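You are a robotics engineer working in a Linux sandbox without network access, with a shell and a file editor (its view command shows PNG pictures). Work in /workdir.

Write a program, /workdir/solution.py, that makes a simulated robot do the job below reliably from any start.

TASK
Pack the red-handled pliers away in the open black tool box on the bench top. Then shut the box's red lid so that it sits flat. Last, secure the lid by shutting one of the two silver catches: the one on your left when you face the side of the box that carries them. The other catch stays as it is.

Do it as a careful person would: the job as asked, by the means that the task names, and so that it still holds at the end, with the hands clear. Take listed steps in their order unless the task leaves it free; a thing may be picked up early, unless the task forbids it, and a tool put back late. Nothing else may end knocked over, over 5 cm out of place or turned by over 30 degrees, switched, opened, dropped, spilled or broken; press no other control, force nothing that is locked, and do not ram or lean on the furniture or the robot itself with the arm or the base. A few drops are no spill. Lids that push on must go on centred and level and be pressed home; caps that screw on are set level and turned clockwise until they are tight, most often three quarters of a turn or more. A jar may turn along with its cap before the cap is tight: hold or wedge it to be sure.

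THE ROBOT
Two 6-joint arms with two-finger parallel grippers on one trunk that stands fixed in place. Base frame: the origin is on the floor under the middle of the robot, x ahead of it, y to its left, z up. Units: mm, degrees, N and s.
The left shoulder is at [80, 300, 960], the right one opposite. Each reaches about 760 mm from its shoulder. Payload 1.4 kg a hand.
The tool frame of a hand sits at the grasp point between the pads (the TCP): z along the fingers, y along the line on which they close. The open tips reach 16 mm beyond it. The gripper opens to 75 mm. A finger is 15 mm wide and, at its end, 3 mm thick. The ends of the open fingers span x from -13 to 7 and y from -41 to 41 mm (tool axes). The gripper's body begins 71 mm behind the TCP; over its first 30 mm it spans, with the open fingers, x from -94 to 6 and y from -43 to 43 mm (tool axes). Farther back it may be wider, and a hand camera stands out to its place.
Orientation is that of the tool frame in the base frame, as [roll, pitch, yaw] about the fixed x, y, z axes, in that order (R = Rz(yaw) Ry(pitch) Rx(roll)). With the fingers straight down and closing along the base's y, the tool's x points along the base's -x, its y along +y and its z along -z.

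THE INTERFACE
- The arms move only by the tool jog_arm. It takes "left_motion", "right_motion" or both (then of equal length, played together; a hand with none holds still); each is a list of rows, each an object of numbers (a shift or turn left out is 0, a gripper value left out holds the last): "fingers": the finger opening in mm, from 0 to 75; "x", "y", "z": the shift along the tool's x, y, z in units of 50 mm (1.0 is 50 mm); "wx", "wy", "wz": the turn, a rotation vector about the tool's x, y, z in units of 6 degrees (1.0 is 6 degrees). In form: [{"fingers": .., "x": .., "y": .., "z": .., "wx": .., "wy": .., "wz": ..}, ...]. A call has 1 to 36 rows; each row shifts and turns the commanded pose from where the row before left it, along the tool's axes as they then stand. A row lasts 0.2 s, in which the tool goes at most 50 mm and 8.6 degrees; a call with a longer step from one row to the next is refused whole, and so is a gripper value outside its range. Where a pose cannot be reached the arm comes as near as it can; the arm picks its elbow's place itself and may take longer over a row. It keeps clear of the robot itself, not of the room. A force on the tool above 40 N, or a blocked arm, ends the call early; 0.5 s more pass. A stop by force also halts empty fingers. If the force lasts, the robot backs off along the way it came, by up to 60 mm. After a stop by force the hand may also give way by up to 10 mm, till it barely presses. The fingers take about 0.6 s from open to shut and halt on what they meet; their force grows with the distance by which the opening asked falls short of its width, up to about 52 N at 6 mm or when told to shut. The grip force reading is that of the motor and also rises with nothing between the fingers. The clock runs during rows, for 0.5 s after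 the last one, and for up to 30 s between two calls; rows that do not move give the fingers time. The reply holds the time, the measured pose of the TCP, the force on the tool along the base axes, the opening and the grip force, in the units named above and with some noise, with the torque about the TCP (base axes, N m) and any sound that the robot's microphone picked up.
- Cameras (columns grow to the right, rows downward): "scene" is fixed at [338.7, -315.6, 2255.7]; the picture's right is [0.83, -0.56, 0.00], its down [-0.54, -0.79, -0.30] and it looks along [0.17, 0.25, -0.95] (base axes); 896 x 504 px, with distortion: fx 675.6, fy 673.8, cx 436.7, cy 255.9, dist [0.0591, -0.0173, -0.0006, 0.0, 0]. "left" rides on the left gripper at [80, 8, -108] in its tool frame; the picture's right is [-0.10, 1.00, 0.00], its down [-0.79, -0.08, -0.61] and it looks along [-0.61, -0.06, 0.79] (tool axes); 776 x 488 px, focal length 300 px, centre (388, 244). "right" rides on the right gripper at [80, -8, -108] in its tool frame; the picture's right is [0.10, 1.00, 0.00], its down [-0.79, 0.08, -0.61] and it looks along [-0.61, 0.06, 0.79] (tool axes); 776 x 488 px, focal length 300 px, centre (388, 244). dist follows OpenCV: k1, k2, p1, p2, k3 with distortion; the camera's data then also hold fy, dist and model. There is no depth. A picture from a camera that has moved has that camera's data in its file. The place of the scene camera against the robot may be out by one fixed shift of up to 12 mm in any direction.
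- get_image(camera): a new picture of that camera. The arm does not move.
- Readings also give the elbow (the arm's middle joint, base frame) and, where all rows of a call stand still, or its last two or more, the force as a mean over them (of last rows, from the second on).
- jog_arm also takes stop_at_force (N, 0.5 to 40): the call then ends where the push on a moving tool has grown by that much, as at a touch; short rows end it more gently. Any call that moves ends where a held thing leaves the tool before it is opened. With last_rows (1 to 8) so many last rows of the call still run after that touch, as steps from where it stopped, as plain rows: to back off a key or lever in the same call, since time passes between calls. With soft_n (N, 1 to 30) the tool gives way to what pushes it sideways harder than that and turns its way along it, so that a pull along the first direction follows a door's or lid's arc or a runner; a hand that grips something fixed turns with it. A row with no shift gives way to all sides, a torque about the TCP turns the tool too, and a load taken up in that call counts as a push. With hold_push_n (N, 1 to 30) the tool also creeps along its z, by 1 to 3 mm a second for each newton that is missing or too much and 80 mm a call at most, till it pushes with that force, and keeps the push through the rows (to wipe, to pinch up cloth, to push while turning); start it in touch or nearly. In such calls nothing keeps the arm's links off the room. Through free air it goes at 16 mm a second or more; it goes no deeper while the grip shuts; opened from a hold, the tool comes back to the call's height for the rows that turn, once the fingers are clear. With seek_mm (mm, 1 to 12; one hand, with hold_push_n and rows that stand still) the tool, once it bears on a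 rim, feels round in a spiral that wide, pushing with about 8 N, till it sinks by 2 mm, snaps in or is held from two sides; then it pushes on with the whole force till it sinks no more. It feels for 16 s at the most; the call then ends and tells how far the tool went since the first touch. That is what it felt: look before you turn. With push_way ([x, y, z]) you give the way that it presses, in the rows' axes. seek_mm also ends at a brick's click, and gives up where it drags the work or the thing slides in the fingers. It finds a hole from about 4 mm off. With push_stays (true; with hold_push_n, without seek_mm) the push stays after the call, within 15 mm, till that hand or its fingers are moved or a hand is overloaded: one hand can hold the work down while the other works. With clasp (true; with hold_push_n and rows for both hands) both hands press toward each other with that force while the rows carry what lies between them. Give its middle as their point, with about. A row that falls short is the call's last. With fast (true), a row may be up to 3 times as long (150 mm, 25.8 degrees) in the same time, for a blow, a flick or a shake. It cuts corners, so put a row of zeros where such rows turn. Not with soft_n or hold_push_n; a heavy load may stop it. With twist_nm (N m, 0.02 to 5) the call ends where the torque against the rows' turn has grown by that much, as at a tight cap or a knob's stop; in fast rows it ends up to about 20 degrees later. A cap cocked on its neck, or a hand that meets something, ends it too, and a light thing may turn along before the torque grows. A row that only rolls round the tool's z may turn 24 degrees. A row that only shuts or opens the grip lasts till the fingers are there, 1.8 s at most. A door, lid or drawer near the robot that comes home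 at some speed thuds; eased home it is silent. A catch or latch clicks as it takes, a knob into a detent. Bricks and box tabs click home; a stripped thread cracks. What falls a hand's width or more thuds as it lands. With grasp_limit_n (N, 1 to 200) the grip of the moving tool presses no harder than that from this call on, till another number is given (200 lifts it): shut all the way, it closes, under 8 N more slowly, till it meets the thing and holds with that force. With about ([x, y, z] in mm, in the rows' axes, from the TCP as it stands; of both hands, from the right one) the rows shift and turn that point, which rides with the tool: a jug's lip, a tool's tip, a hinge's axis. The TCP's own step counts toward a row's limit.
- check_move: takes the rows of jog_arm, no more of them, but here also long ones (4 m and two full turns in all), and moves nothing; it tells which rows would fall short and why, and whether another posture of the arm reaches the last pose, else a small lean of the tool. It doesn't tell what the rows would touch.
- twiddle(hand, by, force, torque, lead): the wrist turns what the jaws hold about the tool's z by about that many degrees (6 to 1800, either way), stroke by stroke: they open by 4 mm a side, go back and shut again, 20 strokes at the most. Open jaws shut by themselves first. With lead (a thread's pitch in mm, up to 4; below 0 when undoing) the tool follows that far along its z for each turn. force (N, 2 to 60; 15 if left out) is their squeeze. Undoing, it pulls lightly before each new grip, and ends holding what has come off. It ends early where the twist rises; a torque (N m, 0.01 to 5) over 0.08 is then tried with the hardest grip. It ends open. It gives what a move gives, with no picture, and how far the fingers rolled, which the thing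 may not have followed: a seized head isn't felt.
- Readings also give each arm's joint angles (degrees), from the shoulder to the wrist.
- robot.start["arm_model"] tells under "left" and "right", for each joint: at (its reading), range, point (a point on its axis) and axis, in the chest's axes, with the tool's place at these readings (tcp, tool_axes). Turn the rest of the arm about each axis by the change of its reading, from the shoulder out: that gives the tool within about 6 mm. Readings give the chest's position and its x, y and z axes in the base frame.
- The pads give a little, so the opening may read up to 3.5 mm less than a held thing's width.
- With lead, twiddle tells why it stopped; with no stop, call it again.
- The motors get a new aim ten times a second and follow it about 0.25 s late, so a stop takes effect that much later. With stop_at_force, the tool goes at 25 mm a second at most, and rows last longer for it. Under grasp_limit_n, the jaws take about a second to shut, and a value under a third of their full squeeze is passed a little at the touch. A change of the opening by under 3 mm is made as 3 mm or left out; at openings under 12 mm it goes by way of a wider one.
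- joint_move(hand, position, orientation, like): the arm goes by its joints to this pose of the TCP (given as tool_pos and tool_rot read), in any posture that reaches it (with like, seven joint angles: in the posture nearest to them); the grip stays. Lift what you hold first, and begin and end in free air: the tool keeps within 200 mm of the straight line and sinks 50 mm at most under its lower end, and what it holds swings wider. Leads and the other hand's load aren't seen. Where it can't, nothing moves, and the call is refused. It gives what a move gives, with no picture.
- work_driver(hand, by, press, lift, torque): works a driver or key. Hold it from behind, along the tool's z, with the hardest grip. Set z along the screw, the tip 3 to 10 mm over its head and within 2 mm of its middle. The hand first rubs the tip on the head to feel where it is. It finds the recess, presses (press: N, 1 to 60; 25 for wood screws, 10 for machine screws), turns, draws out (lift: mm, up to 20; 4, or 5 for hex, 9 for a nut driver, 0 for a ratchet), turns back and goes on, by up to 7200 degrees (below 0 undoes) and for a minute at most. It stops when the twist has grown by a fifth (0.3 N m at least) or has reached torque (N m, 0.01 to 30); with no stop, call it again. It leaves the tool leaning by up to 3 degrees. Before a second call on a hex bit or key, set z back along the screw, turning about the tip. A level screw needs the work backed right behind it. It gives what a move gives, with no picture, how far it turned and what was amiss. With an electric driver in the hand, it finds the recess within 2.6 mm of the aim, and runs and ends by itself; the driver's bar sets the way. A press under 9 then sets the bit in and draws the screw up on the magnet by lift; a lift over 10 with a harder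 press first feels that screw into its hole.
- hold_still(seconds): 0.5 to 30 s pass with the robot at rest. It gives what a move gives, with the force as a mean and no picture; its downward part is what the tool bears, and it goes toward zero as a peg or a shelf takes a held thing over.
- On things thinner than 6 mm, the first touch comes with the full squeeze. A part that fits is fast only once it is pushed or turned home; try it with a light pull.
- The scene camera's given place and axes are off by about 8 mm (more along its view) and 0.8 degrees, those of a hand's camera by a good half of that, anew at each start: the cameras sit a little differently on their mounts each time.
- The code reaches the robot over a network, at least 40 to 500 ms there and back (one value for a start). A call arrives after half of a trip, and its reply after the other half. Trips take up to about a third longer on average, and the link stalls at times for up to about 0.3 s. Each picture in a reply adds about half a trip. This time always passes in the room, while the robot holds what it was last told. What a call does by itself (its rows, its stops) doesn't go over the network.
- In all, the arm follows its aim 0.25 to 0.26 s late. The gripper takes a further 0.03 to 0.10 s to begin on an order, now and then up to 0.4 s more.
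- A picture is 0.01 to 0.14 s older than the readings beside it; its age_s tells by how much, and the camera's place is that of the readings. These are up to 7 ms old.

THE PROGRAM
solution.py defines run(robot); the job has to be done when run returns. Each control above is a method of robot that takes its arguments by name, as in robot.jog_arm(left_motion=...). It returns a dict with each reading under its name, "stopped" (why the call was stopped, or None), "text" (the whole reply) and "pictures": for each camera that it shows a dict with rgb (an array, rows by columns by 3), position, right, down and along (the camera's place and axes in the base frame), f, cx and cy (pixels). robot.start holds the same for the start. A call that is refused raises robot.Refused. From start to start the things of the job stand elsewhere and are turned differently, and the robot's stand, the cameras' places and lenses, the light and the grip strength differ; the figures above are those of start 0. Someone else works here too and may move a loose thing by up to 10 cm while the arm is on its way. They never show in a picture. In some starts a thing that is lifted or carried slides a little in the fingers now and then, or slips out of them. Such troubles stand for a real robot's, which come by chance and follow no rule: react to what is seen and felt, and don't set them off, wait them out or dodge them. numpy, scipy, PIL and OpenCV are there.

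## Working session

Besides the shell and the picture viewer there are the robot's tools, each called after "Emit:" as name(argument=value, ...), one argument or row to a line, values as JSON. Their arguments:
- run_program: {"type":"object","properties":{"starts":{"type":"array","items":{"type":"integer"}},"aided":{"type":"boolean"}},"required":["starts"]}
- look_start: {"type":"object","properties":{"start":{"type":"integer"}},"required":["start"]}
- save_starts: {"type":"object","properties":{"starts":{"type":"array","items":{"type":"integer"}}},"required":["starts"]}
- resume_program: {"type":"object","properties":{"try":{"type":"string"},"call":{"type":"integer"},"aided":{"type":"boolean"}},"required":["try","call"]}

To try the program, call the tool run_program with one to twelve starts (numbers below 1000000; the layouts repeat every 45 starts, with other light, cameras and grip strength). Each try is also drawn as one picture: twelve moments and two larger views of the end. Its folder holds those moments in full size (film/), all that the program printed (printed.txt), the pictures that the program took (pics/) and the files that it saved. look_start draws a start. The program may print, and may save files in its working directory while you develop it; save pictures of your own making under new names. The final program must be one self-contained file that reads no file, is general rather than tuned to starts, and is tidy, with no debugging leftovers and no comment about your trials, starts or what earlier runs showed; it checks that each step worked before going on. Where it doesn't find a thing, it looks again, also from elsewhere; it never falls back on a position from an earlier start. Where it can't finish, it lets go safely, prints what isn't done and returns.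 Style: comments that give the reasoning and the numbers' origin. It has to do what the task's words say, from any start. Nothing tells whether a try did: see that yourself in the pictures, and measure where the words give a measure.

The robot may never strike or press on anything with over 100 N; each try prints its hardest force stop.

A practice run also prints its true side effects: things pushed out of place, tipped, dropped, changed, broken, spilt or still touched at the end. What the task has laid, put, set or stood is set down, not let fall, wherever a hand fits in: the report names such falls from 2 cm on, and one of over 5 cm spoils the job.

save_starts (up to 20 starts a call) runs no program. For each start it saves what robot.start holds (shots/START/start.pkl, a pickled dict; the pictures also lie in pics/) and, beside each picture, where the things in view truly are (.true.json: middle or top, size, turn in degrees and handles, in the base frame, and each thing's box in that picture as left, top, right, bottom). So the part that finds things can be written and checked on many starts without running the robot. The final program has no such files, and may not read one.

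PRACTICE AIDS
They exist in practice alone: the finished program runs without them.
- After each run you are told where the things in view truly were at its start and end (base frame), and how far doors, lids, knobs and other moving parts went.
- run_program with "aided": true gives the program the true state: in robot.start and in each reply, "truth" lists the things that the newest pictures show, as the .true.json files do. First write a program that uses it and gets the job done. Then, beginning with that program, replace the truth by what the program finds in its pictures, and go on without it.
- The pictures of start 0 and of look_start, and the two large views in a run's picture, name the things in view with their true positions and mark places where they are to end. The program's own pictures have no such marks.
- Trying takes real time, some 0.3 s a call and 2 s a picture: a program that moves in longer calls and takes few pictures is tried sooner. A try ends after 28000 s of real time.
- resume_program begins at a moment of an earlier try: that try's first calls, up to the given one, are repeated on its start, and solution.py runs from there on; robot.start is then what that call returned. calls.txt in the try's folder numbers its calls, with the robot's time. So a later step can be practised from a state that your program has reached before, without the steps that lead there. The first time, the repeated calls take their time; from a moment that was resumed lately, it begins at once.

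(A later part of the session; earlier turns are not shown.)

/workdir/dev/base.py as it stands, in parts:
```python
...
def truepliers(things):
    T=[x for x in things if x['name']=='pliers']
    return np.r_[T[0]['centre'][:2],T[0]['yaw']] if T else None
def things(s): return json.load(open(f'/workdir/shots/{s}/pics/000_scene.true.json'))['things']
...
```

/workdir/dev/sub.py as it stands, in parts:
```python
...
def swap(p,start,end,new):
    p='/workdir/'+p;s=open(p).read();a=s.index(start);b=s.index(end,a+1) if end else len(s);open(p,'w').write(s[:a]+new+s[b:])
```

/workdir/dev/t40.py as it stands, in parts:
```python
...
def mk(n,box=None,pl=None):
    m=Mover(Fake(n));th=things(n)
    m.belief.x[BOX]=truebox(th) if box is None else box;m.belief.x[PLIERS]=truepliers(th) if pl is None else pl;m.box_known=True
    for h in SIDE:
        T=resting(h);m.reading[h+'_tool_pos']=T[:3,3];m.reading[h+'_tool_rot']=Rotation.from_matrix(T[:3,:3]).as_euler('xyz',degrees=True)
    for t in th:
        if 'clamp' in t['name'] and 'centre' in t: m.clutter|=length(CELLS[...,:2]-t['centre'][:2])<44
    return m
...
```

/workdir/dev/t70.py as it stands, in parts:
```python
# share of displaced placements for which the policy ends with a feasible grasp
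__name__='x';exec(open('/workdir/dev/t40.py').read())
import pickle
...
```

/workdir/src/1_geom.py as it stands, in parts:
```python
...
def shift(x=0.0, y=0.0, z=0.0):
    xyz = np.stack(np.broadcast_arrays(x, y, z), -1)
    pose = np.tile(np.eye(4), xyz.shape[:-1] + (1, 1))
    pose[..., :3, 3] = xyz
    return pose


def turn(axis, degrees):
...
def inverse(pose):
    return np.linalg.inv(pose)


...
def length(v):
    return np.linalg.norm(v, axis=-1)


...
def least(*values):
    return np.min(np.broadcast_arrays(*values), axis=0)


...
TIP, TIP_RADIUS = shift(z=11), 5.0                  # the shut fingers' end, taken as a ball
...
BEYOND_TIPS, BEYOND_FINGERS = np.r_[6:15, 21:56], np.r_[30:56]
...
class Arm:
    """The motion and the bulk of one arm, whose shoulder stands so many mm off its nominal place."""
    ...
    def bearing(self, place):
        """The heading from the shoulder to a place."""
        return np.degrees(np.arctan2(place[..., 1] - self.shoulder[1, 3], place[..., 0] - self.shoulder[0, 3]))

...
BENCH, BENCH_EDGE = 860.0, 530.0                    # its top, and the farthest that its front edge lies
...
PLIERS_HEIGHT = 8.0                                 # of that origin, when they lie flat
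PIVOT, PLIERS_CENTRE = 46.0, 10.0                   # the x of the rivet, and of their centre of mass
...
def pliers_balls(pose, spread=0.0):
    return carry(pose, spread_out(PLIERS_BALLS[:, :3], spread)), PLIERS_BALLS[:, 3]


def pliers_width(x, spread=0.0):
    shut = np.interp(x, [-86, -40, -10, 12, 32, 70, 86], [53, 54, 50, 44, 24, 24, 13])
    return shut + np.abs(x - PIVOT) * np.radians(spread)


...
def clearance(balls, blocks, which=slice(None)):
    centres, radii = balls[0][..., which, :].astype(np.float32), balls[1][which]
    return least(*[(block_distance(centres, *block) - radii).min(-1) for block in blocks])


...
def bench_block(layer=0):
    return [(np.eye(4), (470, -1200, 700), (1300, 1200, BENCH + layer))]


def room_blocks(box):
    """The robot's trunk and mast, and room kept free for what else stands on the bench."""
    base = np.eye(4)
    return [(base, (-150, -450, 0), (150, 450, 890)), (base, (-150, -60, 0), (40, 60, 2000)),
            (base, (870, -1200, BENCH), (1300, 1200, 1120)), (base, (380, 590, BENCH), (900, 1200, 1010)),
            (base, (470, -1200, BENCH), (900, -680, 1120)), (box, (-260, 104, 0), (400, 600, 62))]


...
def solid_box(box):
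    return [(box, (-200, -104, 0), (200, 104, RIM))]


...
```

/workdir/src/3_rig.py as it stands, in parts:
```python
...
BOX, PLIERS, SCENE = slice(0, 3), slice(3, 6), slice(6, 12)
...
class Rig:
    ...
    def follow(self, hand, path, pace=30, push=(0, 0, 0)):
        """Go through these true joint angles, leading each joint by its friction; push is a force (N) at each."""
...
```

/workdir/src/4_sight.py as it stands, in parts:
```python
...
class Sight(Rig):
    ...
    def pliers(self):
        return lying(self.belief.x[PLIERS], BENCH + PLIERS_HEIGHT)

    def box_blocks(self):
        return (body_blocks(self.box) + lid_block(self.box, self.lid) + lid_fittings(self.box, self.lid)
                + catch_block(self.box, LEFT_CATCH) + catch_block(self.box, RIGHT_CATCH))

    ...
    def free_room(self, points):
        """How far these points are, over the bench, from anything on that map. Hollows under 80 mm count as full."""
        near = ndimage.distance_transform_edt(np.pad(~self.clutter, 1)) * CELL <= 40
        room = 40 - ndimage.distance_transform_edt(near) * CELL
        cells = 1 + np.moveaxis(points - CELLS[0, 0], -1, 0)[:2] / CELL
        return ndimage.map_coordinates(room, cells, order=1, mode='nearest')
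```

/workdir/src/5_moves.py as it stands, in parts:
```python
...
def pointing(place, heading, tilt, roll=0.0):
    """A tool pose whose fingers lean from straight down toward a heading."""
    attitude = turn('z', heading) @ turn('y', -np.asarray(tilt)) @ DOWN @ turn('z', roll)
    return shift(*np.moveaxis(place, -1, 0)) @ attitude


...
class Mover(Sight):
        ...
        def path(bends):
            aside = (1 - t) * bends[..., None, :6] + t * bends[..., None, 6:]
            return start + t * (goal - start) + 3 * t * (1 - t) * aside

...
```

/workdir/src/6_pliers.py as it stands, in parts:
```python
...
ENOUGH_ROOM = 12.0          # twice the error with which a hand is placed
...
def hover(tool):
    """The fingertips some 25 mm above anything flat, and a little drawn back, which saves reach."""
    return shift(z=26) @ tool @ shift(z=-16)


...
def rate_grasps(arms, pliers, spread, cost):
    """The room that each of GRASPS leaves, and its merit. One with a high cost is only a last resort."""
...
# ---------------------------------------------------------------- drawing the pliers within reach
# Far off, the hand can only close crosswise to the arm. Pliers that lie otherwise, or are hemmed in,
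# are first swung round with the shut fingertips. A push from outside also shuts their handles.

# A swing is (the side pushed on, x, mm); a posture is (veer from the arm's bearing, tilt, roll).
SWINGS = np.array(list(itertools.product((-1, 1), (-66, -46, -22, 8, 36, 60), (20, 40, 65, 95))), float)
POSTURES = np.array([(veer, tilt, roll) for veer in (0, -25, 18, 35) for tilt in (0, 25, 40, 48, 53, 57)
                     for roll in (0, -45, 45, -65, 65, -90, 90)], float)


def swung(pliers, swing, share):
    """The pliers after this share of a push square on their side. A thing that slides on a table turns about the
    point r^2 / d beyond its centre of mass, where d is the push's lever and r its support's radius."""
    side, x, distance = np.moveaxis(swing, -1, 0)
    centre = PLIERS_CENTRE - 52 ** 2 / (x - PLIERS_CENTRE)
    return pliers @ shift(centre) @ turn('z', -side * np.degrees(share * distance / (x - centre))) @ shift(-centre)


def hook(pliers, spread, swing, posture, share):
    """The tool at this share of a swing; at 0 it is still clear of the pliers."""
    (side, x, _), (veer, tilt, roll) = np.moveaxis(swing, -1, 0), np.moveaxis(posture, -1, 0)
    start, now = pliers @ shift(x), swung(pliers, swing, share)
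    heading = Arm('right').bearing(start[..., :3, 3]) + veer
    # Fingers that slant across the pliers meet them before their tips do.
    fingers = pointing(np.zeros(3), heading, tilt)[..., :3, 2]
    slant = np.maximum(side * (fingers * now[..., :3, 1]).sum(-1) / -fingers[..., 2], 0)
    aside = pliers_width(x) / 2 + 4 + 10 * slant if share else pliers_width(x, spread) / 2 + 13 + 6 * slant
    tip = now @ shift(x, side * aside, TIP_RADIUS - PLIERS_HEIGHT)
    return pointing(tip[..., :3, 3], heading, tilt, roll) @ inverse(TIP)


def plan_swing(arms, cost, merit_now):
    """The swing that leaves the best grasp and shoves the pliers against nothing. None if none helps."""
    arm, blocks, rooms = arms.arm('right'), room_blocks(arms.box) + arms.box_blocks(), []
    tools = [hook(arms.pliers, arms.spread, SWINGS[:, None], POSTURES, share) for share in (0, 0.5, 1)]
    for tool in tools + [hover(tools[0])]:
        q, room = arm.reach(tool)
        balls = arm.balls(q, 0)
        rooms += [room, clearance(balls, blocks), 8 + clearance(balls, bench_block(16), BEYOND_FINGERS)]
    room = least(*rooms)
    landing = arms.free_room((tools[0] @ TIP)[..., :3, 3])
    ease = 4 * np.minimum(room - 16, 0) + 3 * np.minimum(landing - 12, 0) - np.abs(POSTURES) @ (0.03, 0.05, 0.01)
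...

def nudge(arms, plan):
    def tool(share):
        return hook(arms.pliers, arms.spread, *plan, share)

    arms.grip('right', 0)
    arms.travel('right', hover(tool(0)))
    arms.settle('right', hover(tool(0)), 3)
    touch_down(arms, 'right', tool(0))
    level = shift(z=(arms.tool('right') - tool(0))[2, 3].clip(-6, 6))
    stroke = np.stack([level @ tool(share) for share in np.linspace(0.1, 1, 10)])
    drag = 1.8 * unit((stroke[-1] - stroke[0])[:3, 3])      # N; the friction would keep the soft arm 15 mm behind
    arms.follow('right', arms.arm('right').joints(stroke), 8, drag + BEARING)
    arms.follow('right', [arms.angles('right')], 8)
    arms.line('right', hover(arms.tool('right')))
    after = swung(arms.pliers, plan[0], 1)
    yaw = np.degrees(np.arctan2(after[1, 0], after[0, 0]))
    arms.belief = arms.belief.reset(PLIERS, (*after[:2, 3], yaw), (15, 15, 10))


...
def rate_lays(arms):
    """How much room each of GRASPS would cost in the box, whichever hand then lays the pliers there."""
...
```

```bash
cd /workdir && cat > dev/t71.py <<'EOF'
# trial of a wider set of pushes on the failed placements of t70
__name__='x';exec(open('/workdir/dev/t40.py').read())
import pickle
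mode=sys.argv[1];part=int(sys.argv[2])
XS=(-76,-60,-42,-20,8,36,58,76) if 'x' in mode else (-66,-46,-22,8,36,60)
CONT=[(x,1) for x in XS]+([(x,-1) for x in XS if x<-30] if 'i' in mode else [])
SK=(-25,0,25) if 's' in mode else (0,)
SWINGS=np.array([(side,x,face,skew,d) for side in (-1,1) for x,face in CONT for skew in SK for d in (20,40,65,95)],float)
POSTURES=np.array([(veer,tilt,roll) for veer in ((0,-25,18,35,55,75) if 'v' in mode else (0,-25,18,35)) for tilt in ((0,25,40,48,53,57,60) if 't' in mode else (0,25,40,48,53,57)) for roll in (0,-45,45,-65,65,-90,90)],float)
def swung(pliers,swing,share):
    side,x,face,skew,distance=np.moveaxis(swing,-1,0)
    way=turn('z',skew-90*side*face)
    rx,ry=x-PLIERS_CENTRE,side*pliers_width(x)/2
    along=rx*way[...,0,0]+ry*way[...,1,0];lever=rx*way[...,1,0]-ry*way[...,0,0]
    centre=shift(PLIERS_CENTRE)@way@shift(y=52**2/lever)
    rad=np.hypot(along,52**2/lever+lever)*np.sign(lever)
    return pliers@centre@turn('z',np.degrees(share*distance/rad))@inverse(centre)
def hook(pliers,spread,swing,posture,share):
    (side,x,face,_,_),(veer,tilt,roll)=np.moveaxis(swing,-1,0),np.moveaxis(posture,-1,0)
    start,now=pliers@shift(x),swung(pliers,swing,share)
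    heading=Arm('right').bearing(start[...,:3,3])+veer
    fingers=pointing(np.zeros(3),heading,tilt)[...,:3,2]
    slant=np.maximum(side*face*(fingers*now[...,:3,1]).sum(-1)/-fingers[...,2],0)
    if share: aside=np.where(face>0,pliers_width(x)/2+4+10*slant,pliers_width(x,spread)/2-14-4-10*slant)
    else: aside=np.where(face>0,pliers_width(x,spread)/2+13+6*slant,np.maximum(pliers_width(x,spread)/2-14-13-6*slant,-3))
    tip=now@shift(x,side*aside,TIP_RADIUS-PLIERS_HEIGHT)
    return pointing(tip[...,:3,3],heading,tilt,roll)@inverse(TIP)
def plan_swing(arms,cost,merit_now):
    arm,blocks,rooms=arms.arm('right'),room_blocks(arms.box)+arms.box_blocks(),[]
    tools=[hook(arms.pliers,arms.spread,SWINGS[:,None],POSTURES,share) for share in (0,0.5,1)]
    reach=[arm.reach(t) for t in tools+[hover(tools[0])]]
    room=least(*[r for _,r in reach]);ok=room>=4
    for q,_ in reach:
        if not ok.any(): return None
        balls=arm.balls(q[ok],0)
        room[ok]=least(room[ok],clearance(balls,blocks),8+clearance(balls,bench_block(16),BEYOND_FINGERS));ok=room>=4
    if not ok.any(): return None
    landing=arms.free_room((tools[0]@TIP)[...,:3,3])
    ease=4*np.minimum(room-16,0)+3*np.minimum(landing-12,0)-np.abs(POSTURES)@(0.03,0.05,0.01)
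    ease[~ok]=-np.inf
    keep=ok.any(1);S=SWINGS[keep];ease=ease[keep]
    poses=np.stack([swung(arms.pliers,S,share) for share in np.linspace(0,1,7)])
    centres,radii=pliers_balls(poses)
    intrusion=np.maximum(0,-least((arms.free_room(centres)-radii-3).min(-1),poses[...,0,3]-BENCH_EDGE-45,clearance((centres,radii),solid_box(arms.box))-12))
    merit=rate_grasps(arms,poses[-1],arms.spread*(S[:,1]>0),cost)[1].max(-1)
    gain=merit-6*np.sqrt(np.maximum(ENOUGH_ROOM-merit,0))-0.8*np.minimum(merit,0)
    value=(gain-3*(intrusion.max(0)-intrusion[0])-0.04*S[:,4]-15*(S[:,2]<0)-0.2*abs(S[:,3]))[:,None]+ease
    value[merit<merit_now+3]=-np.inf
    swing,posture=np.unravel_index(value.argmax(),value.shape)
    return (S[swing],POSTURES[posture]) if np.isfinite(value.max()) else None
def pol(m,cost):
    out=[]
    for it in range(10):
        room,merit=rate_grasps(m,m.pliers,m.spread,cost)
        sw=plan_swing(m,cost,merit.max()) if room.max()<ENOUGH_ROOM else None
        if not sw: break
        s=sw[0].copy()
        if s[2]<0: s[4]=max(s[4]-np.radians(26-m.spread)/2*(46-s[1]),3);m.spread=26.
        elif s[1]<0: m.spread=0.
        a=swung(m.pliers,s,1);m.belief.x[PLIERS]=(*a[:2,3],np.degrees(np.arctan2(a[1,0],a[0,0])))
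        out.append(f'[{room.max():.0f}] {sw[0].astype(int).tolist()}{sw[1].astype(int).tolist()}'.replace(' ',''))
    return room.max(),out
cases=[c for s in (1,2) for c in pickle.load(open(f'/tmp/t70_{s}.pkl','rb')) if c[4]<3]
try: costs=pickle.load(open('/tmp/costs.pkl','rb'))
except Exception:
    costs={n:rate_lays(mk(n)) for n in set(c[0] for c in cases)};pickle.dump(costs,open('/tmp/costs.pkl','wb'))
nf=0;t0=time.time()
for i,(n,box,pl,spread,r,k) in enumerate(cases):
    if part<2 and i%2!=part: continue
    m=mk(n,box,pl);m.spread=float(spread)
    near=length(pliers_balls(m.pliers,m.spread)[0][:,:2]-(60,-300)).min()
    r,out=pol(m,costs[n]);nf+=r<3
    print(i,n,pl.astype(int),int(spread),'near %.0f ROOM %.0f'%(near,r),'FAIL' if r<3 else '',len(out),' '.join(out[:3]),flush=True)
print(mode,'fails',nf,'time',time.time()-t0)
EOF
timeout 280 python3 dev/t71.py none 2 > /tmp/t71_none.txt 2>&1; tail -1 /tmp/t71_none.txt
(timeout 400 python3 dev/t71.py xisvt 0 > /tmp/t71_a0.txt 2>&1 &); timeout 400 python3 dev/t71.py xisvt 1 > /tmp/t71_a1.txt 2>&1; sleep 20; cat /tmp/t71_a?.txt | sort -n | cut -c1-170
```

```text
none fails 44 time 6.889090061187744
0 24 [ 777 -505   88] 0 near 729 ROOM -663 FAIL 0 
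xisvt fails 10 time 51.73778176307678
xisvt fails 9 time 45.77444410324097
1 19 [ 792 -279   69] 0 near 687 ROOM 28  2 [-573][1,-60,-1,25,95][18,48,-90] [-77][-1,-20,1,25,65][18,48,-90]
2 1 [670 -11 -27] 0 near 612 ROOM 23  4 [-185][-1,58,1,25,40][0,57,65] [-19][-1,-76,-1,0,20][-25,53,65] [-62][-1,-42,-1,-25,95][35,53,90]
3 4 [ 791 -266   97] 3 near 712 ROOM -613 FAIL 2 [-712][1,-60,1,0,20][18,53,-90] [-636][1,-20,1,25,20][18,53,-90]
4 24 [ 787 -421  156] 19 near 660 ROOM 15  2 [-100][-1,36,1,-25,65][0,48,90] [-34][1,36,1,25,65][0,48,-65]
5 8 [ 812 -220 -111] 0 near 723 ROOM -523 FAIL 0 
6 1 [754  -7  29] 0 near 672 ROOM -113 FAIL 10 [-187][-1,-76,1,25,20][0,48,65] [-178][-1,-76,-1,-25,20][18,48,90] [-177][-1,-76,-1,-25,20][0,48,65]
7 27 [ 769 -211   -3] 0 near 632 ROOM 16  1 [-39][1,8,1,-25,40][0,53,90]
8 2 [ 715 -190   27] 22 near 581 ROOM -7 FAIL 2 [-39][-1,-76,1,0,20][35,48,90] [-12][-1,-42,1,0,20][35,48,90]
9 20 [ 705 -236    3] 0 near 568 ROOM 11  2 [-11][-1,-60,-1,-25,65][35,53,65] [-50][1,-60,1,0,40][35,48,90]
10 7 [ 822 -285  192] 0 near 685 ROOM 16  4 [-198][1,58,1,25,40][18,48,-90] [-164][-1,58,1,-25,40][0,48,-90] [-128][1,36,1,25,40][18,48,-90]
11 23 [ 815 -311  195] 18 near 679 ROOM 16  4 [-174][1,58,1,25,40][0,48,-90] [-133][-1,36,1,-25,40][18,48,-90] [-87][1,36,1,25,65][0,48,-90]
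12 23 [ 821 -200  195] 0 near 689 ROOM -195 FAIL 1 [-218][1,76,1,25,40][35,53,-65]
13 17 [ 802 -289  -17] 0 near 660 ROOM 16  7 [-166][1,-60,1,-25,40][0,48,-90] [-114][-1,-42,1,25,20][0,48,-65] [-102][1,-42,1,-25,20][0,48,65]
14 15 [ 697 -152 -188] 0 near 581 ROOM -15 FAIL 0 
15 4 [ 817 -243   55] 0 near 696 ROOM 15  9 [-493][1,-76,-1,25,95][18,53,-65] [-151][-1,-60,1,25,40][18,48,-90] [-95][1,-60,1,-25,20][35,53,-65]
16 23 [ 790 -220  152] 22 near 667 ROOM -158 FAIL 0 
17 1 [697  14  18] 13 near 631 ROOM -16 FAIL 8 [-26][-1,-76,-1,-25,20][18,48,90] [-77][-1,-76,1,25,20][0,40,90] [-25][-1,-76,-1,0,20][35,57,65]
18 17 [ 839 -246  120] 0 near 747 ROOM -620 FAIL 0 
19 2 [ 669 -191   17] 9 near 538 ROOM -11 FAIL 0 
20 2 [ 676 -238   43] 0 near 545 ROOM 16  3 [-9][1,-76,1,0,20][18,40,45] [2][1,36,1,-25,20][35,53,90] [10][1,8,1,0,20][35,48,90]
21 24 [ 808 -450   59] 0 near 722 ROOM -714 FAIL 0 
22 24 [ 809 -375  153] 0 near 680 ROOM 16  3 [-173][-1,58,1,-25,65][0,48,90] [-106][1,36,1,25,65][18,48,-90] [-24][-1,36,1,-25,40][0,48,-65]
23 24 [ 782 -403   21] 0 near 651 ROOM 16  3 [-179][1,-42,-1,25,65][0,48,-90] [-77][-1,-20,1,25,20][0,48,-65] [7][1,-20,1,-25,20][0,48,-65]
24 19 [ 820 -214  143] 0 near 709 ROOM 16  3 [-339][-1,76,1,-25,95][18,53,-90] [-124][1,36,1,25,40][18,48,-90] [-75][-1,8,1,-25,65][18,53,-90]
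25 24 [ 815 -486   63] 0 near 745 ROOM -816 FAIL 0 
26 7 [ 806 -361  108] 20 near 715 ROOM -551 FAIL 0 
27 23 [ 797 -304  107] 0 near 716 ROOM -512 FAIL 1 [-578][1,-20,1,0,20][18,53,-90]
28 24 [ 792 -472   36] 23 near 671 ROOM 15  2 [-444][1,-42,-1,25,95][18,48,-90] [-74][-1,-20,1,25,20][0,48,-65]
29 7 [ 796 -224  105] 14 near 717 ROOM -615 FAIL 1 [-709][1,-20,1,-25,20][18,53,-90]
30 2 [ 688 -223   -9] 5 near 550 ROOM 12  2 [-15][-1,-76,-1,0,95][0,57,65] [-50][1,-76,1,0,40][18,48,90]
31 19 [ 802 -257   59] 14 near 673 ROOM 16  2 [-490][1,-42,-1,25,95][18,48,-90] [-50][-1,-76,1,0,20][0,40,-45]
32 8 [731 -86 -66] 1 near 679 ROOM 28  2 [-587][-1,-42,-1,0,95][35,53,-65] [-77][1,-60,1,0,40][18,48,65]
33 1 [702   0  -9] 0 near 633 ROOM -135 FAIL 0 
34 17 [ 770 -186  110] 17 near 694 ROOM 28  2 [-611][1,-42,-1,0,95][0,53,-90] [-184][-1,-76,1,0,65][0,48,-65]
35 18 [ 776 -286  -15] 13 near 633 ROOM 15  2 [-60][1,-20,1,-25,40][0,53,65] [8][-1,-42,1,25,20][0,48,-45]
36 23 [ 787 -230  211] 0 near 661 ROOM 16  3 [-105][1,36,1,25,40][18,48,-90] [-1][1,76,1,25,20][0,40,0] [9][-1,76,1,-25,40][35,48,45]
37 7 [ 819 -341  177] 0 near 682 ROOM 16  5 [-206][1,58,1,25,20][0,48,-90] [-176][-1,58,1,-25,40][0,48,-90] [-141][1,58,1,25,40][0,48,-90]
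38 4 [ 820 -287   42] 0 near 688 ROOM 16  3 [-392][1,-42,-1,25,95][18,53,-90] [-77][-1,-20,1,25,20][0,48,-90] [-51][1,8,1,-25,65][18,53,-90]
39 1 [ 745 -100  -50] 7 near 660 ROOM 16  2 [-495][-1,-76,-1,0,95][0,48,65] [-77][1,-76,1,0,40][18,48,65]
40 23 [ 831 -216  182] 24 near 698 ROOM -243 FAIL 1 [-257][1,76,1,25,20][35,53,-65]
41 17 [ 802 -204  112] 17 near 725 ROOM -657 FAIL 0 
42 24 [ 794 -390   29] 0 near 665 ROOM 15  3 [-270][1,-42,-1,25,95][0,48,90] [-77][1,-20,1,-25,20][0,48,90] [9][-1,-20,1,0,20][0,48,-65]
43 19 [ 810 -234   82] 24 near 696 ROOM 28  2 [-723][1,-42,-1,25,95][18,53,-90] [-77][-1,-20,1,25,40][0,48,-90]
44 19 [ 812 -204  184] 0 near 680 ROOM 14  4 [-190][-1,58,1,-25,20][0,48,-90] [-165][1,58,1,25,40][0,48,-90] [-134][-1,36,1,-25,65][18,53,-65]
```

```bash
cd /workdir && for m in s i; do (timeout 500 python3 dev/t71.py $m 2 > /tmp/t71_$m.txt 2>&1 &); done; sleep 45; for m in si sx; do (timeout 500 python3 dev/t71.py $m 2 > /tmp/t71_$m.txt 2>&1 &); done; sleep 90;  for m in six sv; do (timeout 500 python3 dev/t71.py $m 2 > /tmp/t71_$m.txt 2>&1 &); done; sleep 100; tail -qn1 /tmp/t71_{s,i,si,sx,six,sv}.txt
```

```text
s fails 32 time 23.001918077468872
i fails 39 time 13.197121620178223
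si fails 22 time 50.2671902179718
sx fails 29 time 33.03667759895325
six fails 19 time 74.69930052757263
sv fails 32 time 26.870065212249756
```

```bash
cd /workdir && ls runs/050_start68/ runs/050_start68/pics | head -80; ./pl.sh 050_start68 2>/dev/null | head -40; cat pl.sh
```

```text
runs/050_start68/:
calls.txt
dbg.txt
film
film.png
pics
printed.txt
solution.py
state_24.pkl
v001_scene.jpg
v004_scene.jpg
v008_left.jpg
v010_left.jpg
v012_left.jpg
v016_right.jpg
v018_right.jpg
v020_right.jpg
v022_pliers.jpg
v022_scene.jpg
v024_pliers.jpg
v024_right.jpg
v027_pliers.jpg
v027_right.jpg
v028_snap_scene.jpg
v030_pliers.jpg
v030_right.jpg
v034_scene.jpg
v036_pliers.jpg
v036_right.jpg
v040_scene.jpg
v042_pliers.jpg
v042_right.jpg
v046_scene.jpg
v048_pliers.jpg
v048_right.jpg
v052_scene.jpg

runs/050_start68/pics:
000_left.json
000_left.png
000_right.json
000_right.png
000_scene.json
000_scene.png
001_scene.json
001_scene.png
005_scene.json
005_scene.png
010_left.json
010_left.png
013_left.json
013_left.png
015_left.json
015_left.png
020_right.json
020_right.png
023_right.json
023_right.png
026_right.json
026_right.png
029_scene.json
029_scene.png
032_right.json
032_right.png
036_right.json
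036_right.png
037_scene.json
037_scene.png
040_right.json
040_right.png
045_scene.json
045_scene.png
048_right.json
048_right.png
053_scene.json
053_scene.png
056_right.json
056_right.png
061_scene.json
061_scene.png
 #22 pliers True (91, 92) tries 8 [ 739.3 -286.4 168. ] 1 [([746, -262, 868], 169)]
 #23 t=63 r to [ 619.9 -320.6 1015.2] err [0.1 1. 1.3] F [-5.9, 1.9, -1.6] w 75 
 #24 look right False (0, 0) tries 1 box [676.6 -46.1 -4.3] moved [0. 0. 0.] [-0.8 -0. 0.1 3.1 0.5 2.3] [ 3.8 -2.9 0.1]
 #24 pliers True (80, 92) tries 1 [ 740.5 -284.9 167.7] 0 [([746, -262, 868], 169)]
== pick_up #24 [ 49. 180. 38. -10.]
 #25 grip right ((50.01900349750672),) {} -> 49.9 0.0
 #26 t=70 r to [ 675.4 -274. 912.2] err [ 0.6 1.1 -0.6] F [2.8, 0.1, 0.1] w 49.9 
 #27 look right True (39, 53) tries 1 box [676.5 -46.4 -4.2] moved [ 0.3 1.1 -0.2] [-0.8 0. 0.1 3.2 0.6 2.4] [ 3.8 -2.6 -0.1]
 #27 pliers True (50, 71) tries 25 [ 798. -233.3 136.7] 27 [([810, -206, 868], 150)]
 #28 truth pliers@[810, -206, 868]/150.0/1 ol box@[679, -35, 921]/-4.0/0
 #29 t=79 r to [ 702.5 -285.2 978.6] err [ 2.6 -1.9 4.5] F [-8.7, 1.6, -1.3] w 49.9 
 #30 look right False (18, 29) tries 1 box [675.7 -46.3 -4.2] moved [0. 0. 0.] [-0.8 0. 0.1 3.2 0.6 2.4] [ 2.8 -2.6 -0.1]
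 #30 pliers True (78, 86) tries 1 [ 797.2 -235.2 136.5] 26 [([810, -206, 868], 150)]
TROUBLE pack_pliers the pliers lie where the hand cannot get at them
 #31 t=82 r to [ 705.2 -286.8 983.2] err [ 2. -0.7 3.2] F [-9.1, 2, -0.7] w 49.9 
 #32 t=84 r to [ 673.6 -305.8 1016.9] err [-1.7 -0.2 -9.8] F [5.7, -1.7, 0.9] w 49.9 
 #33 t=88 r to [ 270. -340. 1010.] err [ 0.3 -0.1 -0.4] F [2.2, -0.9, 1.1] w 49.9 
 #34 look scene True (166, 187) tries 1 box [675.8 -46. -4.2] moved [-0. -0.3 0. ]
 #35 t=99 r to [ 701.8 -289.4 979.1] err [ 2.6 -0.6 1.9] F [12, -2.3, 1.7] w 49.9 
 #36 look right False (13, 22) tries 1 box [675.8 -46. -4.2] moved [0. 0. 0.] [-0.8 0. 0.1 3.2 0.5 2.4] [ 2.9 -2.5 -0.2]
 #36 pliers True (74, 84) tries 1 [ 796.9 -232.6 136.7] 26 [([810, -206, 868], 150)]
TROUBLE pack_pliers the pliers lie where the hand cannot get at them
 #37 t=101 r to [ 704.5 -290.7 981.1] err [ 1.3 -0.2 0.1] F [-7.5, 0.7, -1.3] w 49.9 
 #38 t=104 r to [ 672.9 -309.1 1015.2] err [ -0.1 -0.1 -10.6] F [6.2, -0.8, 1] w 49.9 
 #39 t=108 r to [ 270. -340. 1010.] err [-2.5 0. -0.6] F [4.4, -0.6, 2.3] w 49.9 
 #40 look scene True (165, 187) tries 1 box [675.8 -46. -4.2] moved [-0. 0. 0.]
 #41 t=118 r to [ 699.9 -281.2 978.2] err [ 0.5 -1.2 0.5] F [-14.5, 2.5, -2.6] w 49.9 
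 #42 look right False (16, 25) tries 1 box [675.8 -46. -4.2] moved [0. 0. 0.] [-0.8 0. 0.1 3.1 0.6 2.4] [ 2.9 -2.8 -0.2]
 #42 pliers True (73, 82) tries 1 [ 796.4 -232.2 136.8] 26 [([810, -206, 868], 150)]
TROUBLE pack_pliers the pliers lie where the hand cannot get at them
 #43 t=120 r to [ 700.6 -282.5 979. ] err [ 1.9 -0.5 -1.5] F [12.8, -2.1, 2.4] w 49.9 
 #44 t=123 r to [ 668.8 -299.9 1013.5] err [ 0.8 -1.8 -7.4] F [7.9, -1.5, 1.3] w 49.9 
 #45 t=127 r to [ 270. -340. 1010.] err [ 0.2 1.4 -0.3] F [2.6, -0.8, 2.1] w 49.9 
 #46 look scene True (163, 187) tries 1 box [675.8 -46. -4.3] moved [ 0. -0.1 0. ]
 #47 t=136 r to [ 699.4 -282.9 978.5] err [ 0.7 -2. 2.5] F [-9.4, 1.3, -1.7] w 49.9 
 #48 look right False (17, 25) tries 1 box [675.8 -46. -4.3] moved [0. 0. 0.] [-0.9 0. 0.1 3.1 0.6 2.4] [ 2.9 -2.9 -0.1]
 #48 pliers True (74, 82) tries 1 [ 796.5 -232. 136.8] 26 [([810, -206, 868], 150)]
TROUBLE pack_pliers the pliers lie where the hand cannot get at them
 #49 t=139 r to [ 700.1 -285. 981. ] err [ 1.7 -0.6 3.1] F [-7.7, 1, -2.2] w 49.9 
 #50 t=141 r to [ 668.5 -303. 1015.3] err [ -2.4 -0.7 -10.6] F [0.8, 0, -0.1] w 49.9 
#!/bin/bash
# pl.sh run : the pliers part of a log
f=/workdir/runs/$1/dbg.txt; a=$(grep -n -m1 " pliers " $f | cut -d: -f1); n=$(grep -n -m1 "== take_lid" $f | cut -d: -f1)
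sed -n "${a:-1},${n:-\$}p" $f | grep -v "KEPT\|settle 0x" | sed -e 's/dq \[[^]]*\]//' -e 's/array//g' -e 's/np.float64//' -e 's/  */ /g' -e 's/, (\[[^]]*\]))/)/' -e 's/tcp-in-box //' -e 's/ x lid=105.0 catch=90.0//' -e 's/\.0\([],) ]\)/\1/g' | cut -c1-${2:-130}
```

View /workdir/runs/050_start68/v030_pliers.jpg

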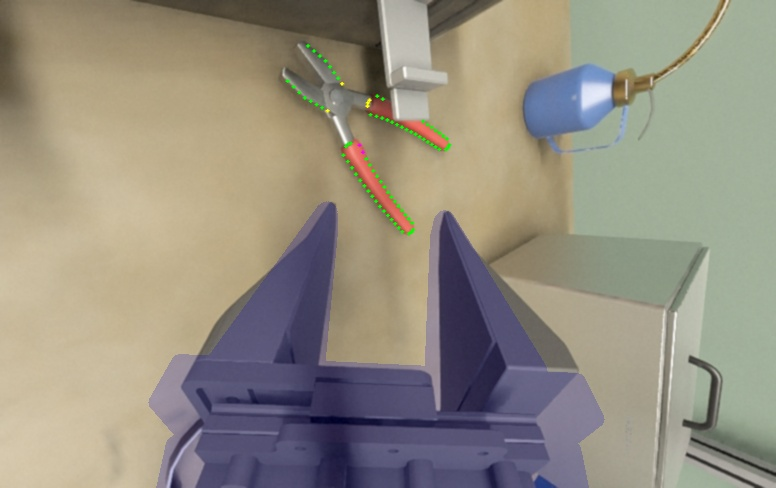

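```bash
cd /workdir && cat runs/050_start68/calls.txt | sed -n 20,40p | cut -c1-160; grep -h "Someone\|moved by" runs/0[3-5]*/dbg.txt | head -3; cat dev/hooks.py | head -120
```

```text
20 45.9 s get_image
21 57.0 s jog_arm
22 57.1 s get_image
23 63.0 s jog_arm
24 63.1 s get_image
25 65.4 s jog_arm
26 70.3 s jog_arm
27 70.3 s get_image
28 73.9 s get_image
29 79.1 s jog_arm
30 79.2 s get_image
31 81.7 s jog_arm
32 84.1 s jog_arm
33 88.2 s jog_arm
34 88.3 s get_image
35 98.6 s jog_arm
36 98.7 s get_image
37 101.1 s jog_arm
38 103.5 s jog_arm
39 107.7 s jog_arm
40 107.8 s get_image


# ======== DEV ONLY
import threading as _th,os as _os,pickle as _pk,time as _time
_t=_th.Timer(1500,lambda:(print('WATCHDOG',flush=True),_os._exit(3)));_t.daemon=True;_t.start()
np.set_printoptions(precision=1,suppress=True,linewidth=220)
def dbg(*a):
    with open('dbg.txt','a') as f: print(*a,file=f)
def _extra(l): return [x for x in l['text'].split('\n') if x and not x.startswith(('stops so far','clock','left_','right_','chest','left joints','right joints','stopped'))]
class _Count:
    def __init__(s,r): s._r=r;s.start=r.start;s.n=0;s.truth=r.start.get('truth');s.np=0
    def __getattr__(s,k):
        f=getattr(s._r,k)
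        if k=='Refused': return f
        def g(**kw):
            s.n+=1;r=f(**kw)
            if 'truth' in r and r['truth']: s.truth=r['truth']
            return r
        return g
_ri=Rig.__init__
def _init(s,robot): _ri(s,_Count(robot))
Rig.__init__=_init
_jog=Rig.jog
def jog(s,mo,**o):
    ok=_jog(s,mo,**o);l=s.reading
    if not ok or _extra(l): dbg(f"   #{s.robot.n} {list(mo)} STOP/TEXT",l['stopped'],_extra(l))
    return ok
Rig.jog=jog
_fol=Rig.follow
def follow(s,hand,path,pace=30,push=(0,0,0),**o):
    ok=_fol(s,hand,path,pace,push,**o);l=s.reading;T=s.arm(hand).tool(path[-1])
    dbg(f"   #{s.robot.n} t={l['clock']:.0f} {hand[0]} to",T[:3,3],'err',s.tool(hand)[:3,3]-T[:3,3],'dq',s.angles(hand)-path[-1],'F',l[hand+'_wrist_force'],'w',l[hand+'_width'],'' if not np.any(push) else ('push',np.round(np.reshape(push,(-1,3))[-1]).tolist()))
    return ok
Rig.follow=follow
_gr=Rig.grip
def grip(s,hand,*a,**o):
    w=_gr(s,hand,*a,**o);dbg(f"   #{s.robot.n} grip {hand}",a,o,'->',w,s.reading[hand+'_grip_force']);return w
Rig.grip=grip
def _overlay(view,match):
    im=(255*(np.clip(view.rgb[...,::-1],0,255)/255.)**.75).astype(np.uint8);hid=view.hidden>0;im[hid]=im[hid]*.8+(40,0,0)
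    if match is not None:
        P,o,k=match.visible()
        if len(P):
            P=match.bend(match.d,P);u=view.pixels(carry(match.place(match.d),P));n=unit(view.pixels(carry(match.place(match.d),P+o))-u);off,st=match.edges(u,n,k,2)
            for a,b,c in zip(u,off,st): cv2.circle(im,tuple((a*16).astype(int).tolist()),20,(0,255,0) if abs(b)<1.6 and c>.15 else (255,0,255) if c>.15 else (0,255,255),-1,cv2.LINE_AA,4)
    return im
_ms=[]
_ob=Belief.observe
def observe(s,*a,**k):
    m,b=_ob(s,*a,**k);_ms.append((m,b));return m,b
Belief.observe=observe
def _taken(s):
    t=[m for m,b in _ms if b is s.belief];return t[0] if t else (max([m for m,b in _ms],key=lambda m:m.found) if _ms else None)
_lk=Sight.look
def look(s,camera,*a,**k):
    _ms.clear();T0=s.tool(camera) if camera in SIDE else np.eye(4);B0=s.box
    v=_lk(s,camera,*a,**k);m=_taken(s);T1=s.tool(camera) if camera in SIDE else np.eye(4)
    dbg(f" #{s.robot.n} look {camera}",v.has_box,m and (int(m.found),m.seen,m.d),'tries',len(_ms),'box',s.belief.x[BOX],'tcp-in-box moved',(inverse(s.box)@T1)[:3,3]-(inverse(B0)@T0)[:3,3],*((s.belief.x[OFFSETS[camera]],s.belief.x[SHOULDER[camera]]) if camera in SIDE else ()))
    cv2.imwrite(f'v{s.robot.n:03d}_{camera}.jpg',_overlay(v,m));return v
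Sight.look=look
_fp=Sight.find_pliers
def find_pliers(s,view,*a,**k):
    _ms.clear();ok=_fp(s,view,*a,**k);m=_taken(s)
    dbg(f" #{s.robot.n} pliers",ok,m and (int(m.found),m.seen),'tries',len(_ms),s.belief.x[PLIERS],round(s.spread),[(t['centre'],t['yaw']) for t in (s.robot.truth or []) if t['name']=='pliers'])
    cv2.imwrite(f'v{s.robot.n:03d}_pliers.jpg',_overlay(view,m));return ok
Sight.find_pliers=find_pliers
_lm=Rig.learn_mount
def learn_mount(s,hand,views):
    _ms.clear();ok=_lm(s,hand,views);m=_taken(s);dbg(' mount',hand,ok,int(m.found),m.seen,s.belief.x[MOUNT[hand]]);return ok
Rig.learn_mount=learn_mount
def snap(s,*cams):
    for c in cams:
        r=s.robot.get_image(camera=c);cv2.imwrite(f'v{s.robot.n:03d}_snap_{c}.jpg',r['pictures'][c]['rgb'][...,::-1])
    dbg(f' #{s.robot.n} truth',*[f"{t['name'][-5:]}={t['now']}" if 'now' in t else f"{t['name'][-6:]}@{[round(v) for v in t['centre']]}/{t.get('yaw')}/{t.get('tilt')}" for t in (s.robot.truth or []) if 'centre' in t and 'right' not in t['name'] and ('box' in t['name'] or 'pliers' in t['name'])])
_st=Rig.settle
def settle(s,hand,tool,*a):
    n=s.robot.n;_st(s,hand,tool,*a);dbg(f'   #{s.robot.n} settle {s.robot.n-n}x err',s.tool(hand)[:3,3]-tool[:3,3])
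Rig.settle=settle
def keep(s,**extra):
    d={k:v for k,v in s.__dict__.items() if k not in('robot','belief')};d['reading']={k:v for k,v in s.reading.items() if k!='pictures'}
    _pk.dump((d,s.belief.x,s.belief.covariance,extra),open(f'state_{s.robot.n}.pkl','wb'));dbg('  KEPT',s.robot.n)
def resume(cls,robot):
    import base64
    d,x,c,extra=_pk.loads(base64.b64decode(_STATE));s=cls.__new__(cls);s.__dict__.update(d);s.belief=Belief(x,c);s.robot=_Count(robot);return s,extra

_fl=Sight.fit_lid
def fit_lid(s,camera):
    _ms.clear();ok=_fl(s,camera);dbg(f' #{s.robot.n} fit_lid',ok,s.lid,[(int(m.found),m.seen) for m,b in _ms],s.belief.x[BOX]);m=_taken(s);cv2.imwrite(f'v{s.robot.n:03d}_lid.jpg',_overlay(m.view,m));return ok
Sight.fit_lid=fit_lid
def _wrap(name):
    f=globals()[name]
    def g(arms,*a,**k):
        if name in('pick_up','nudge','hand_over','lay_down','take_lid'): keep(arms)
        dbg('==',name,f'#{arms.robot.n}',*[x if np.ndim(x)<2 else '' for x in (a if name!='nudge' else a[0])]);r=f(arms,*a,**k)
        if arms.robot.truth: snap(arms,'scene')
        return r
    globals()[name]=g
for _n in ('take_lid','lower_lid','raise_catch','press_catch','shut_catch','hold_box','nudge','pick_up','hand_over','lay_down'):
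    if _n in globals(): _wrap(_n)

_sq=Rig.squeeze
def squeeze(s,forces):
    ok=_sq(s,forces);dbg(f'   #{s.robot.n} squeeze',*[(h,round(float(length(f))),carry(inverse(s.box)@s.tool(h),[(0,0,16)])[0]) for h,f in forces.items()]);return ok
Rig.squeeze=squeeze

_sl=see_load
def see_load(arms):
    _ms.clear();L=arms.load['right'];ok=_sl(arms);m=_taken(arms);dbg(f' #{arms.robot.n} see_load',m.good,int(m.found),m.seen,[int(x.found) for x,_ in _ms],'moved',difference(L,arms.load['right']),'pliers at',(arms.tool('right')@arms.load['right'])[:3,3])
    cv2.imwrite(f'v{arms.robot.n:03d}_load.jpg',_overlay(m.view,m))
    if arms.robot.truth: snap(arms,'scene')
    return ok
_ss=see_swing
def see_swing(arms,hand):
    L=arms.load[hand];ms=[];M0=Match.__init__
    def mi(s,*a): M0(s,*a);ms.append(s)
    Match.__init__=mi
    try: ok=_ss(arms,hand)
    finally: Match.__init__=M0
    b=max(ms[:-1],key=lambda m:m.found*m.share);dbg(f' #{arms.robot.n} see_swing',hand,ok,'best',int(b.found),b.seen,'as is',int(ms[-1].found),ms[-1].seen,'moved',difference(inverse(L)@PAD,inverse(arms.load[hand])@PAD))
    cv2.imwrite(f'v{arms.robot.n:03d}_swing.jpg',_overlay(b.view,b if ok else ms[-1]));return ok
```

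```bash
cd /workdir && cat dev/sub.py && cat > /tmp/ed1.py <<'EOF'
import sys;sys.path.insert(0,'/workdir/dev')
from sub import *
P='/workdir/src/6_pliers.py'
swap(P,"# Far off, the hand can only close crosswise","def nudge(arms, plan):",'''# Far off, the hand can only close crosswise to the arm. Pliers that lie otherwise, or are hemmed in,
# are first swung round with the shut fingertips. A push on a handle from outside also shuts them.

# A swing is (the side of the pliers, x, 1 from outside or -1 from between the handles, the push's skew, mm).
SWINGS = np.array([(side, x, face, skew, mm) for side in (-1, 1) for x in (-76, -60, -42, -20, 8, 36, 58, 76)
                   for face in (1, -1) for skew in (0, -25, 25) for mm in (20, 40, 65, 95) if face > 0 or x < -30], float)
# A posture is (veer from the arm's bearing, tilt, roll).
POSTURES = np.array([(veer, tilt, roll) for veer in (0, -25, 18, 35) for tilt in (0, 25, 40, 48, 53, 57)
                     for roll in (0, -45, 45, -65, 65, -90, 90)], float)


def swung(pliers, swing, share):
    """The pliers after this share of a push. A thing that slides on a table turns about the point
    r^2 / d beyond its centre of mass, where d is the push's lever and r its support's radius."""
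    side, x, face, skew, distance = np.moveaxis(swing, -1, 0)
    way = shift(PLIERS_CENTRE) @ turn('z', skew - 90 * side * face)
    along, lever = np.moveaxis((inverse(way) @ shift(x, side * pliers_width(x) / 2))[..., :2, 3], -1, 0)
    centre, radius = way @ shift(y=-52 ** 2 / lever), np.hypot(along, lever + 52 ** 2 / lever) * np.sign(lever)
    return pliers @ centre @ turn('z', -np.degrees(share * distance / radius)) @ inverse(centre)


def hook(pliers, spread, swing, posture, share):
    """The tool at this share of a swing; at 0 it is still clear of the pliers, whose handles are 14 mm thick."""
    (side, x, face, _, _), (veer, tilt, roll) = np.moveaxis(swing, -1, 0), np.moveaxis(posture, -1, 0)
    start, now = pliers @ shift(x), swung(pliers, swing, share)
    heading = Arm('right').bearing(start[..., :3, 3]) + veer
    # Fingers that slant across the pliers meet them before their tips do.
    fingers = pointing(np.zeros(3), heading, tilt)[..., :3, 2]
    slant = np.maximum(side * face * (fingers * now[..., :3, 1]).sum(-1) / -fingers[..., 2], 0)
    touched = pliers_width(x, spread * ((face < 0) | (share == 0))) / 2 - 14 * (face < 0)
    aside = touched + face * (4 + 10 * slant if share else 13 + 6 * slant)
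    tip = now @ shift(x, side * np.maximum(aside, -3), TIP_RADIUS - PLIERS_HEIGHT)
    return pointing(tip[..., :3, 3], heading, tilt, roll) @ inverse(TIP)


def plan_swing(arms, cost, merit_now):
    """The swing that leaves the best grasp and shoves the pliers against nothing. None if none helps."""
    arm, blocks = arms.arm('right'), room_blocks(arms.box) + arms.box_blocks()
    tools = [hook(arms.pliers, arms.spread, SWINGS[:, None], POSTURES, share) for share in (0, 0.5, 1)]
    angles, rooms = arm.reach(np.stack(tools + [hover(tools[0])]))
    room = rooms.min(0)
    for q in angles:
        left = room >= 4
        balls = arm.balls(q[left], 0)
        room[left] = least(room[left], clearance(balls, blocks), 8 + clearance(balls, bench_block(16), BEYOND_FINGERS))
    landing = arms.free_room((tools[0] @ TIP)[..., :3, 3])
    ease = 4 * np.minimum(room - 16, 0) + 3 * np.minimum(landing - 12, 0) - np.abs(POSTURES) @ (0.03, 0.05, 0.01)

    poses = np.stack([swung(arms.pliers, SWINGS, share) for share in np.linspace(0, 1, 7)])
    centres, radii = pliers_balls(poses)
    intrusion = np.maximum(0, -least((arms.free_room(centres) - radii - 3).min(-1), poses[..., 0, 3] - BENCH_EDGE - 45,
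                                     clearance((centres, radii), solid_box(arms.box)) - 12))
    _, x, face, skew, distance = SWINGS.T
    merit = rate_grasps(arms, poses[-1], arms.spread * (x > 0), cost)[1].max(-1)
    gain = merit - 6 * np.sqrt(np.maximum(ENOUGH_ROOM - merit, 0)) - 0.8 * np.minimum(merit, 0)
    # A skew push may slide, and one from between the handles opens them, so that another has to follow.
    effort = 0.04 * distance + 0.4 * np.abs(skew) + 25 * (face < 0)
    value = (gain - 3 * (intrusion.max(0) - intrusion[0]) - effort)[:, None] + ease
    value[(room < 4) | (merit < merit_now + 3)[:, None]] = -np.inf
    swing, posture = np.unravel_index(value.argmax(), value.shape)
    return (SWINGS[swing], POSTURES[posture]) if np.isfinite(value.max()) else None


''')
EOF
python3 /tmp/ed1.py; grep -n "def nudge" -B4 -A3 src/6_pliers.py; awk 'length>120' src/*.py
```

```text
def sub(p,a,b,n=1):
    p='/workdir/'+p;s=open(p).read();assert s.count(a)==n,(p,a,s.count(a));open(p,'w').write(s.replace(a,b))
def swap(p,start,end,new):
    p='/workdir/'+p;s=open(p).read();a=s.index(start);b=s.index(end,a+1) if end else len(s);open(p,'w').write(s[:a]+new+s[b:])
124-    swing, posture = np.unravel_index(value.argmax(), value.shape)
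125-    return (SWINGS[swing], POSTURES[posture]) if np.isfinite(value.max()) else None
126-
127-
128:def nudge(arms, plan):
129-    def tool(share):
130-        return hook(arms.pliers, arms.spread, *plan, share)
131-Traceback (most recent call last):
  File "/tmp/ed1.py", line 4, in <module>
    swap(P,"# Far off, the hand can only close crosswise","def nudge(arms, plan):",'''# Far off, the hand can only close crosswise to the arm. Pliers that lie otherwise, or are hemmed in,
    ~~~~^^^^^^^^^^^^^^^^^^^^^^^^^^^^^^^^^^^^^^^^^^^^^^^^^^^^^^^^^^^^^^^^^^^^^^^^^^^^^^^^^^^^^^^^^^^^^^^^^^^^^^^^^^^^^^^^^^^^^^^^^^^^^^^^^^^^^^^^^^^^^^^^^^^^^^^^^^^^^^^^^^^^^^^^^^^^^^^^^^^
    # are first swung round with the shut fingertips. A push on a handle from outside also shuts them.
    ^^^^^^^^^^^^^^^^^^^^^^^^^^^^^^^^^^^^^^^^^^^^^^^^^^^^^^^^^^^^^^^^^^^^^^^^^^^^^^^^^^^^^^^^^^^^^^^^^^
    ...<60 lines>...
    
    
    ''')
    ^^^^
  File "/workdir/dev/sub.py", line 4, in swap
    p='/workdir/'+p;s=open(p).read();a=s.index(start);b=s.index(end,a+1) if end else len(s);open(p,'w').write(s[:a]+new+s[b:])
                      ~~~~^^^
FileNotFoundError: [Errno 2] No such file or directory: '/workdir//workdir/src/6_pliers.py'
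```

```bash
cd /workdir && sed -i "s#P='/workdir/src/6_pliers.py'#P='src/6_pliers.py'#" /tmp/ed1.py && python3 /tmp/ed1.py && awk 'length>120' src/*.py
cat > dev/t72.py <<'EOF'
# the policy in src on (a) layouts 0-29, (b) placements of t70
__name__='x';exec(open('/workdir/dev/t40.py').read())
import pickle
def pol(m,cost):
    out=[]
    for it in range(12):
        room,merit=rate_grasps(m,m.pliers,m.spread,cost)
        sw=plan_swing(m,cost,merit.max()) if room.max()<ENOUGH_ROOM else None
        if not sw: break
        s=sw[0].copy()
        if s[2]<0: s[4]=max(s[4]-np.radians(26-m.spread)/2*(46-s[1]),3);m.spread=26.
        elif s[1]<0: m.spread=0.
        a=swung(m.pliers,s,1);m.belief.x[PLIERS]=(*a[:2,3],np.degrees(np.arctan2(a[1,0],a[0,0])))
        out.append(f'[{room.max():.0f}] {sw[0].astype(int).tolist()}{sw[1].astype(int).tolist()}'.replace(' ',''))
    return room.max(),out
try: costs=pickle.load(open('/tmp/costs30.pkl','rb'))
except Exception:
    costs={n:rate_lays(mk(n)) for n in range(30)};pickle.dump(costs,open('/tmp/costs30.pkl','wb'))
if sys.argv[1]=='a': cases=[(n,None,np.array(truepliers(things(n)),float),0,0,0) for n in range(30)]
else: cases=[c for c in pickle.load(open(f'/tmp/t70_{sys.argv[1]}.pkl','rb')) if c[4]<12 or c[5]]
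nf=0;t0=time.time();cnt=0
for i,(n,box,pl,spread,r0,k) in enumerate(cases):
    m=mk(n,box,pl);m.spread=float(spread)
    r,out=pol(m,costs[n]);nf+=r<3;cnt+=len(out)
    print(i,n,pl.astype(int),int(spread),'was %.0f/%d ROOM %.0f'%(r0,k,r),'FAIL' if r<3 else '',len(out),' '.join(out[:4]),flush=True)
print('fails',nf,'time',time.time()-t0,'swings',cnt)
EOF
timeout 550 python3 dev/t72.py a | cut -c1-150
```

```text
                   for face in (1, -1) for skew in (0, -25, 25) for mm in (20, 40, 65, 95) if face > 0 or x < -30], float)
0 0 [ 610 -237 -150] 0 was 0/0 ROOM 26  1 [8][-1,36,1,0,40][0,48,45]
1 1 [684 -76   1] 0 was 0/0 ROOM 28  1 [5][1,-76,1,0,40][0,48,45]
2 2 [ 691 -287   -6] 0 was 0/0 ROOM 29  1 [-3][1,-20,1,0,40][35,40,90]
3 3 [ 578 -325   29] 0 was 0/0 ROOM 30  0 
4 4 [ 736 -249   96] 0 was 0/0 ROOM 28  1 [-513][-1,-42,1,0,95][18,53,-90]
5 5 [ 605 -219   60] 0 was 0/0 ROOM 30  0 
6 6 [ 634 -146  -62] 0 was 0/0 ROOM 30  1 [-110][1,-20,1,0,65][0,40,65]
7 7 [ 759 -294  150] 0 was 0/0 ROOM 26  1 [-0][-1,8,1,0,95][18,48,-90]
8 8 [ 748 -181  -82] 0 was 0/0 ROOM 29  1 [-591][1,36,1,0,95][18,53,-90]
9 9 [ 591 -258 -106] 0 was 0/0 ROOM 30  0 
10 10 [ 708 -305  -65] 0 was 0/0 ROOM 28  1 [-229][1,-76,1,0,65][0,40,-65]
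11 11 [ 594 -200  -58] 0 was 0/0 ROOM 15  0 
12 12 [ 640 -130  -17] 0 was 0/0 ROOM 23  0 
13 13 [ 660 -186 -150] 0 was 0/0 ROOM 30  0 
14 14 [ 585 -245  -61] 0 was 0/0 ROOM 30  0 
15 15 [ 670 -211 -120] 0 was 0/0 ROOM 16  0 
16 16 [ 578 -380   -1] 0 was 0/0 ROOM 30  0 
17 17 [ 745 -241   46] 0 was 0/0 ROOM 28  1 [-110][-1,-42,1,0,65][0,48,-65]
18 18 [ 685 -256  -80] 0 was 0/0 ROOM 28  1 [-287][1,-42,1,0,65][0,40,90]
19 19 [ 759 -187  122] 0 was 0/0 ROOM 15  1 [-404][-1,76,1,0,95][0,53,65]
20 20 [ 660 -310   19] 0 was 0/0 ROOM 28  0 
21 21 [ 693 -345 -146] 0 was 0/0 ROOM 30  0 
22 22 [ 670 -185 -127] 0 was 0/0 ROOM 30  0 
23 23 [ 746 -262  169] 0 was 0/0 ROOM 14  0 
24 24 [ 737 -442   87] 0 was 0/0 ROOM 17  1 [-533][-1,76,1,-25,95][18,48,-90]
25 25 [ 584 -216  120] 0 was 0/0 ROOM 30  0 
26 26 [ 640 -294   38] 0 was 0/0 ROOM 30  0 
27 27 [ 684 -181  -75] 0 was 0/0 ROOM 28  1 [-333][1,-76,1,0,95][0,48,-45]
28 28 [ 624 -259   47] 0 was 0/0 ROOM 16  0 
29 29 [ 671 -328   69] 0 was 0/0 ROOM 29  1 [-136][-1,-42,1,0,40][0,40,-45]
fails 0 time 20.921666383743286 swings 14
```

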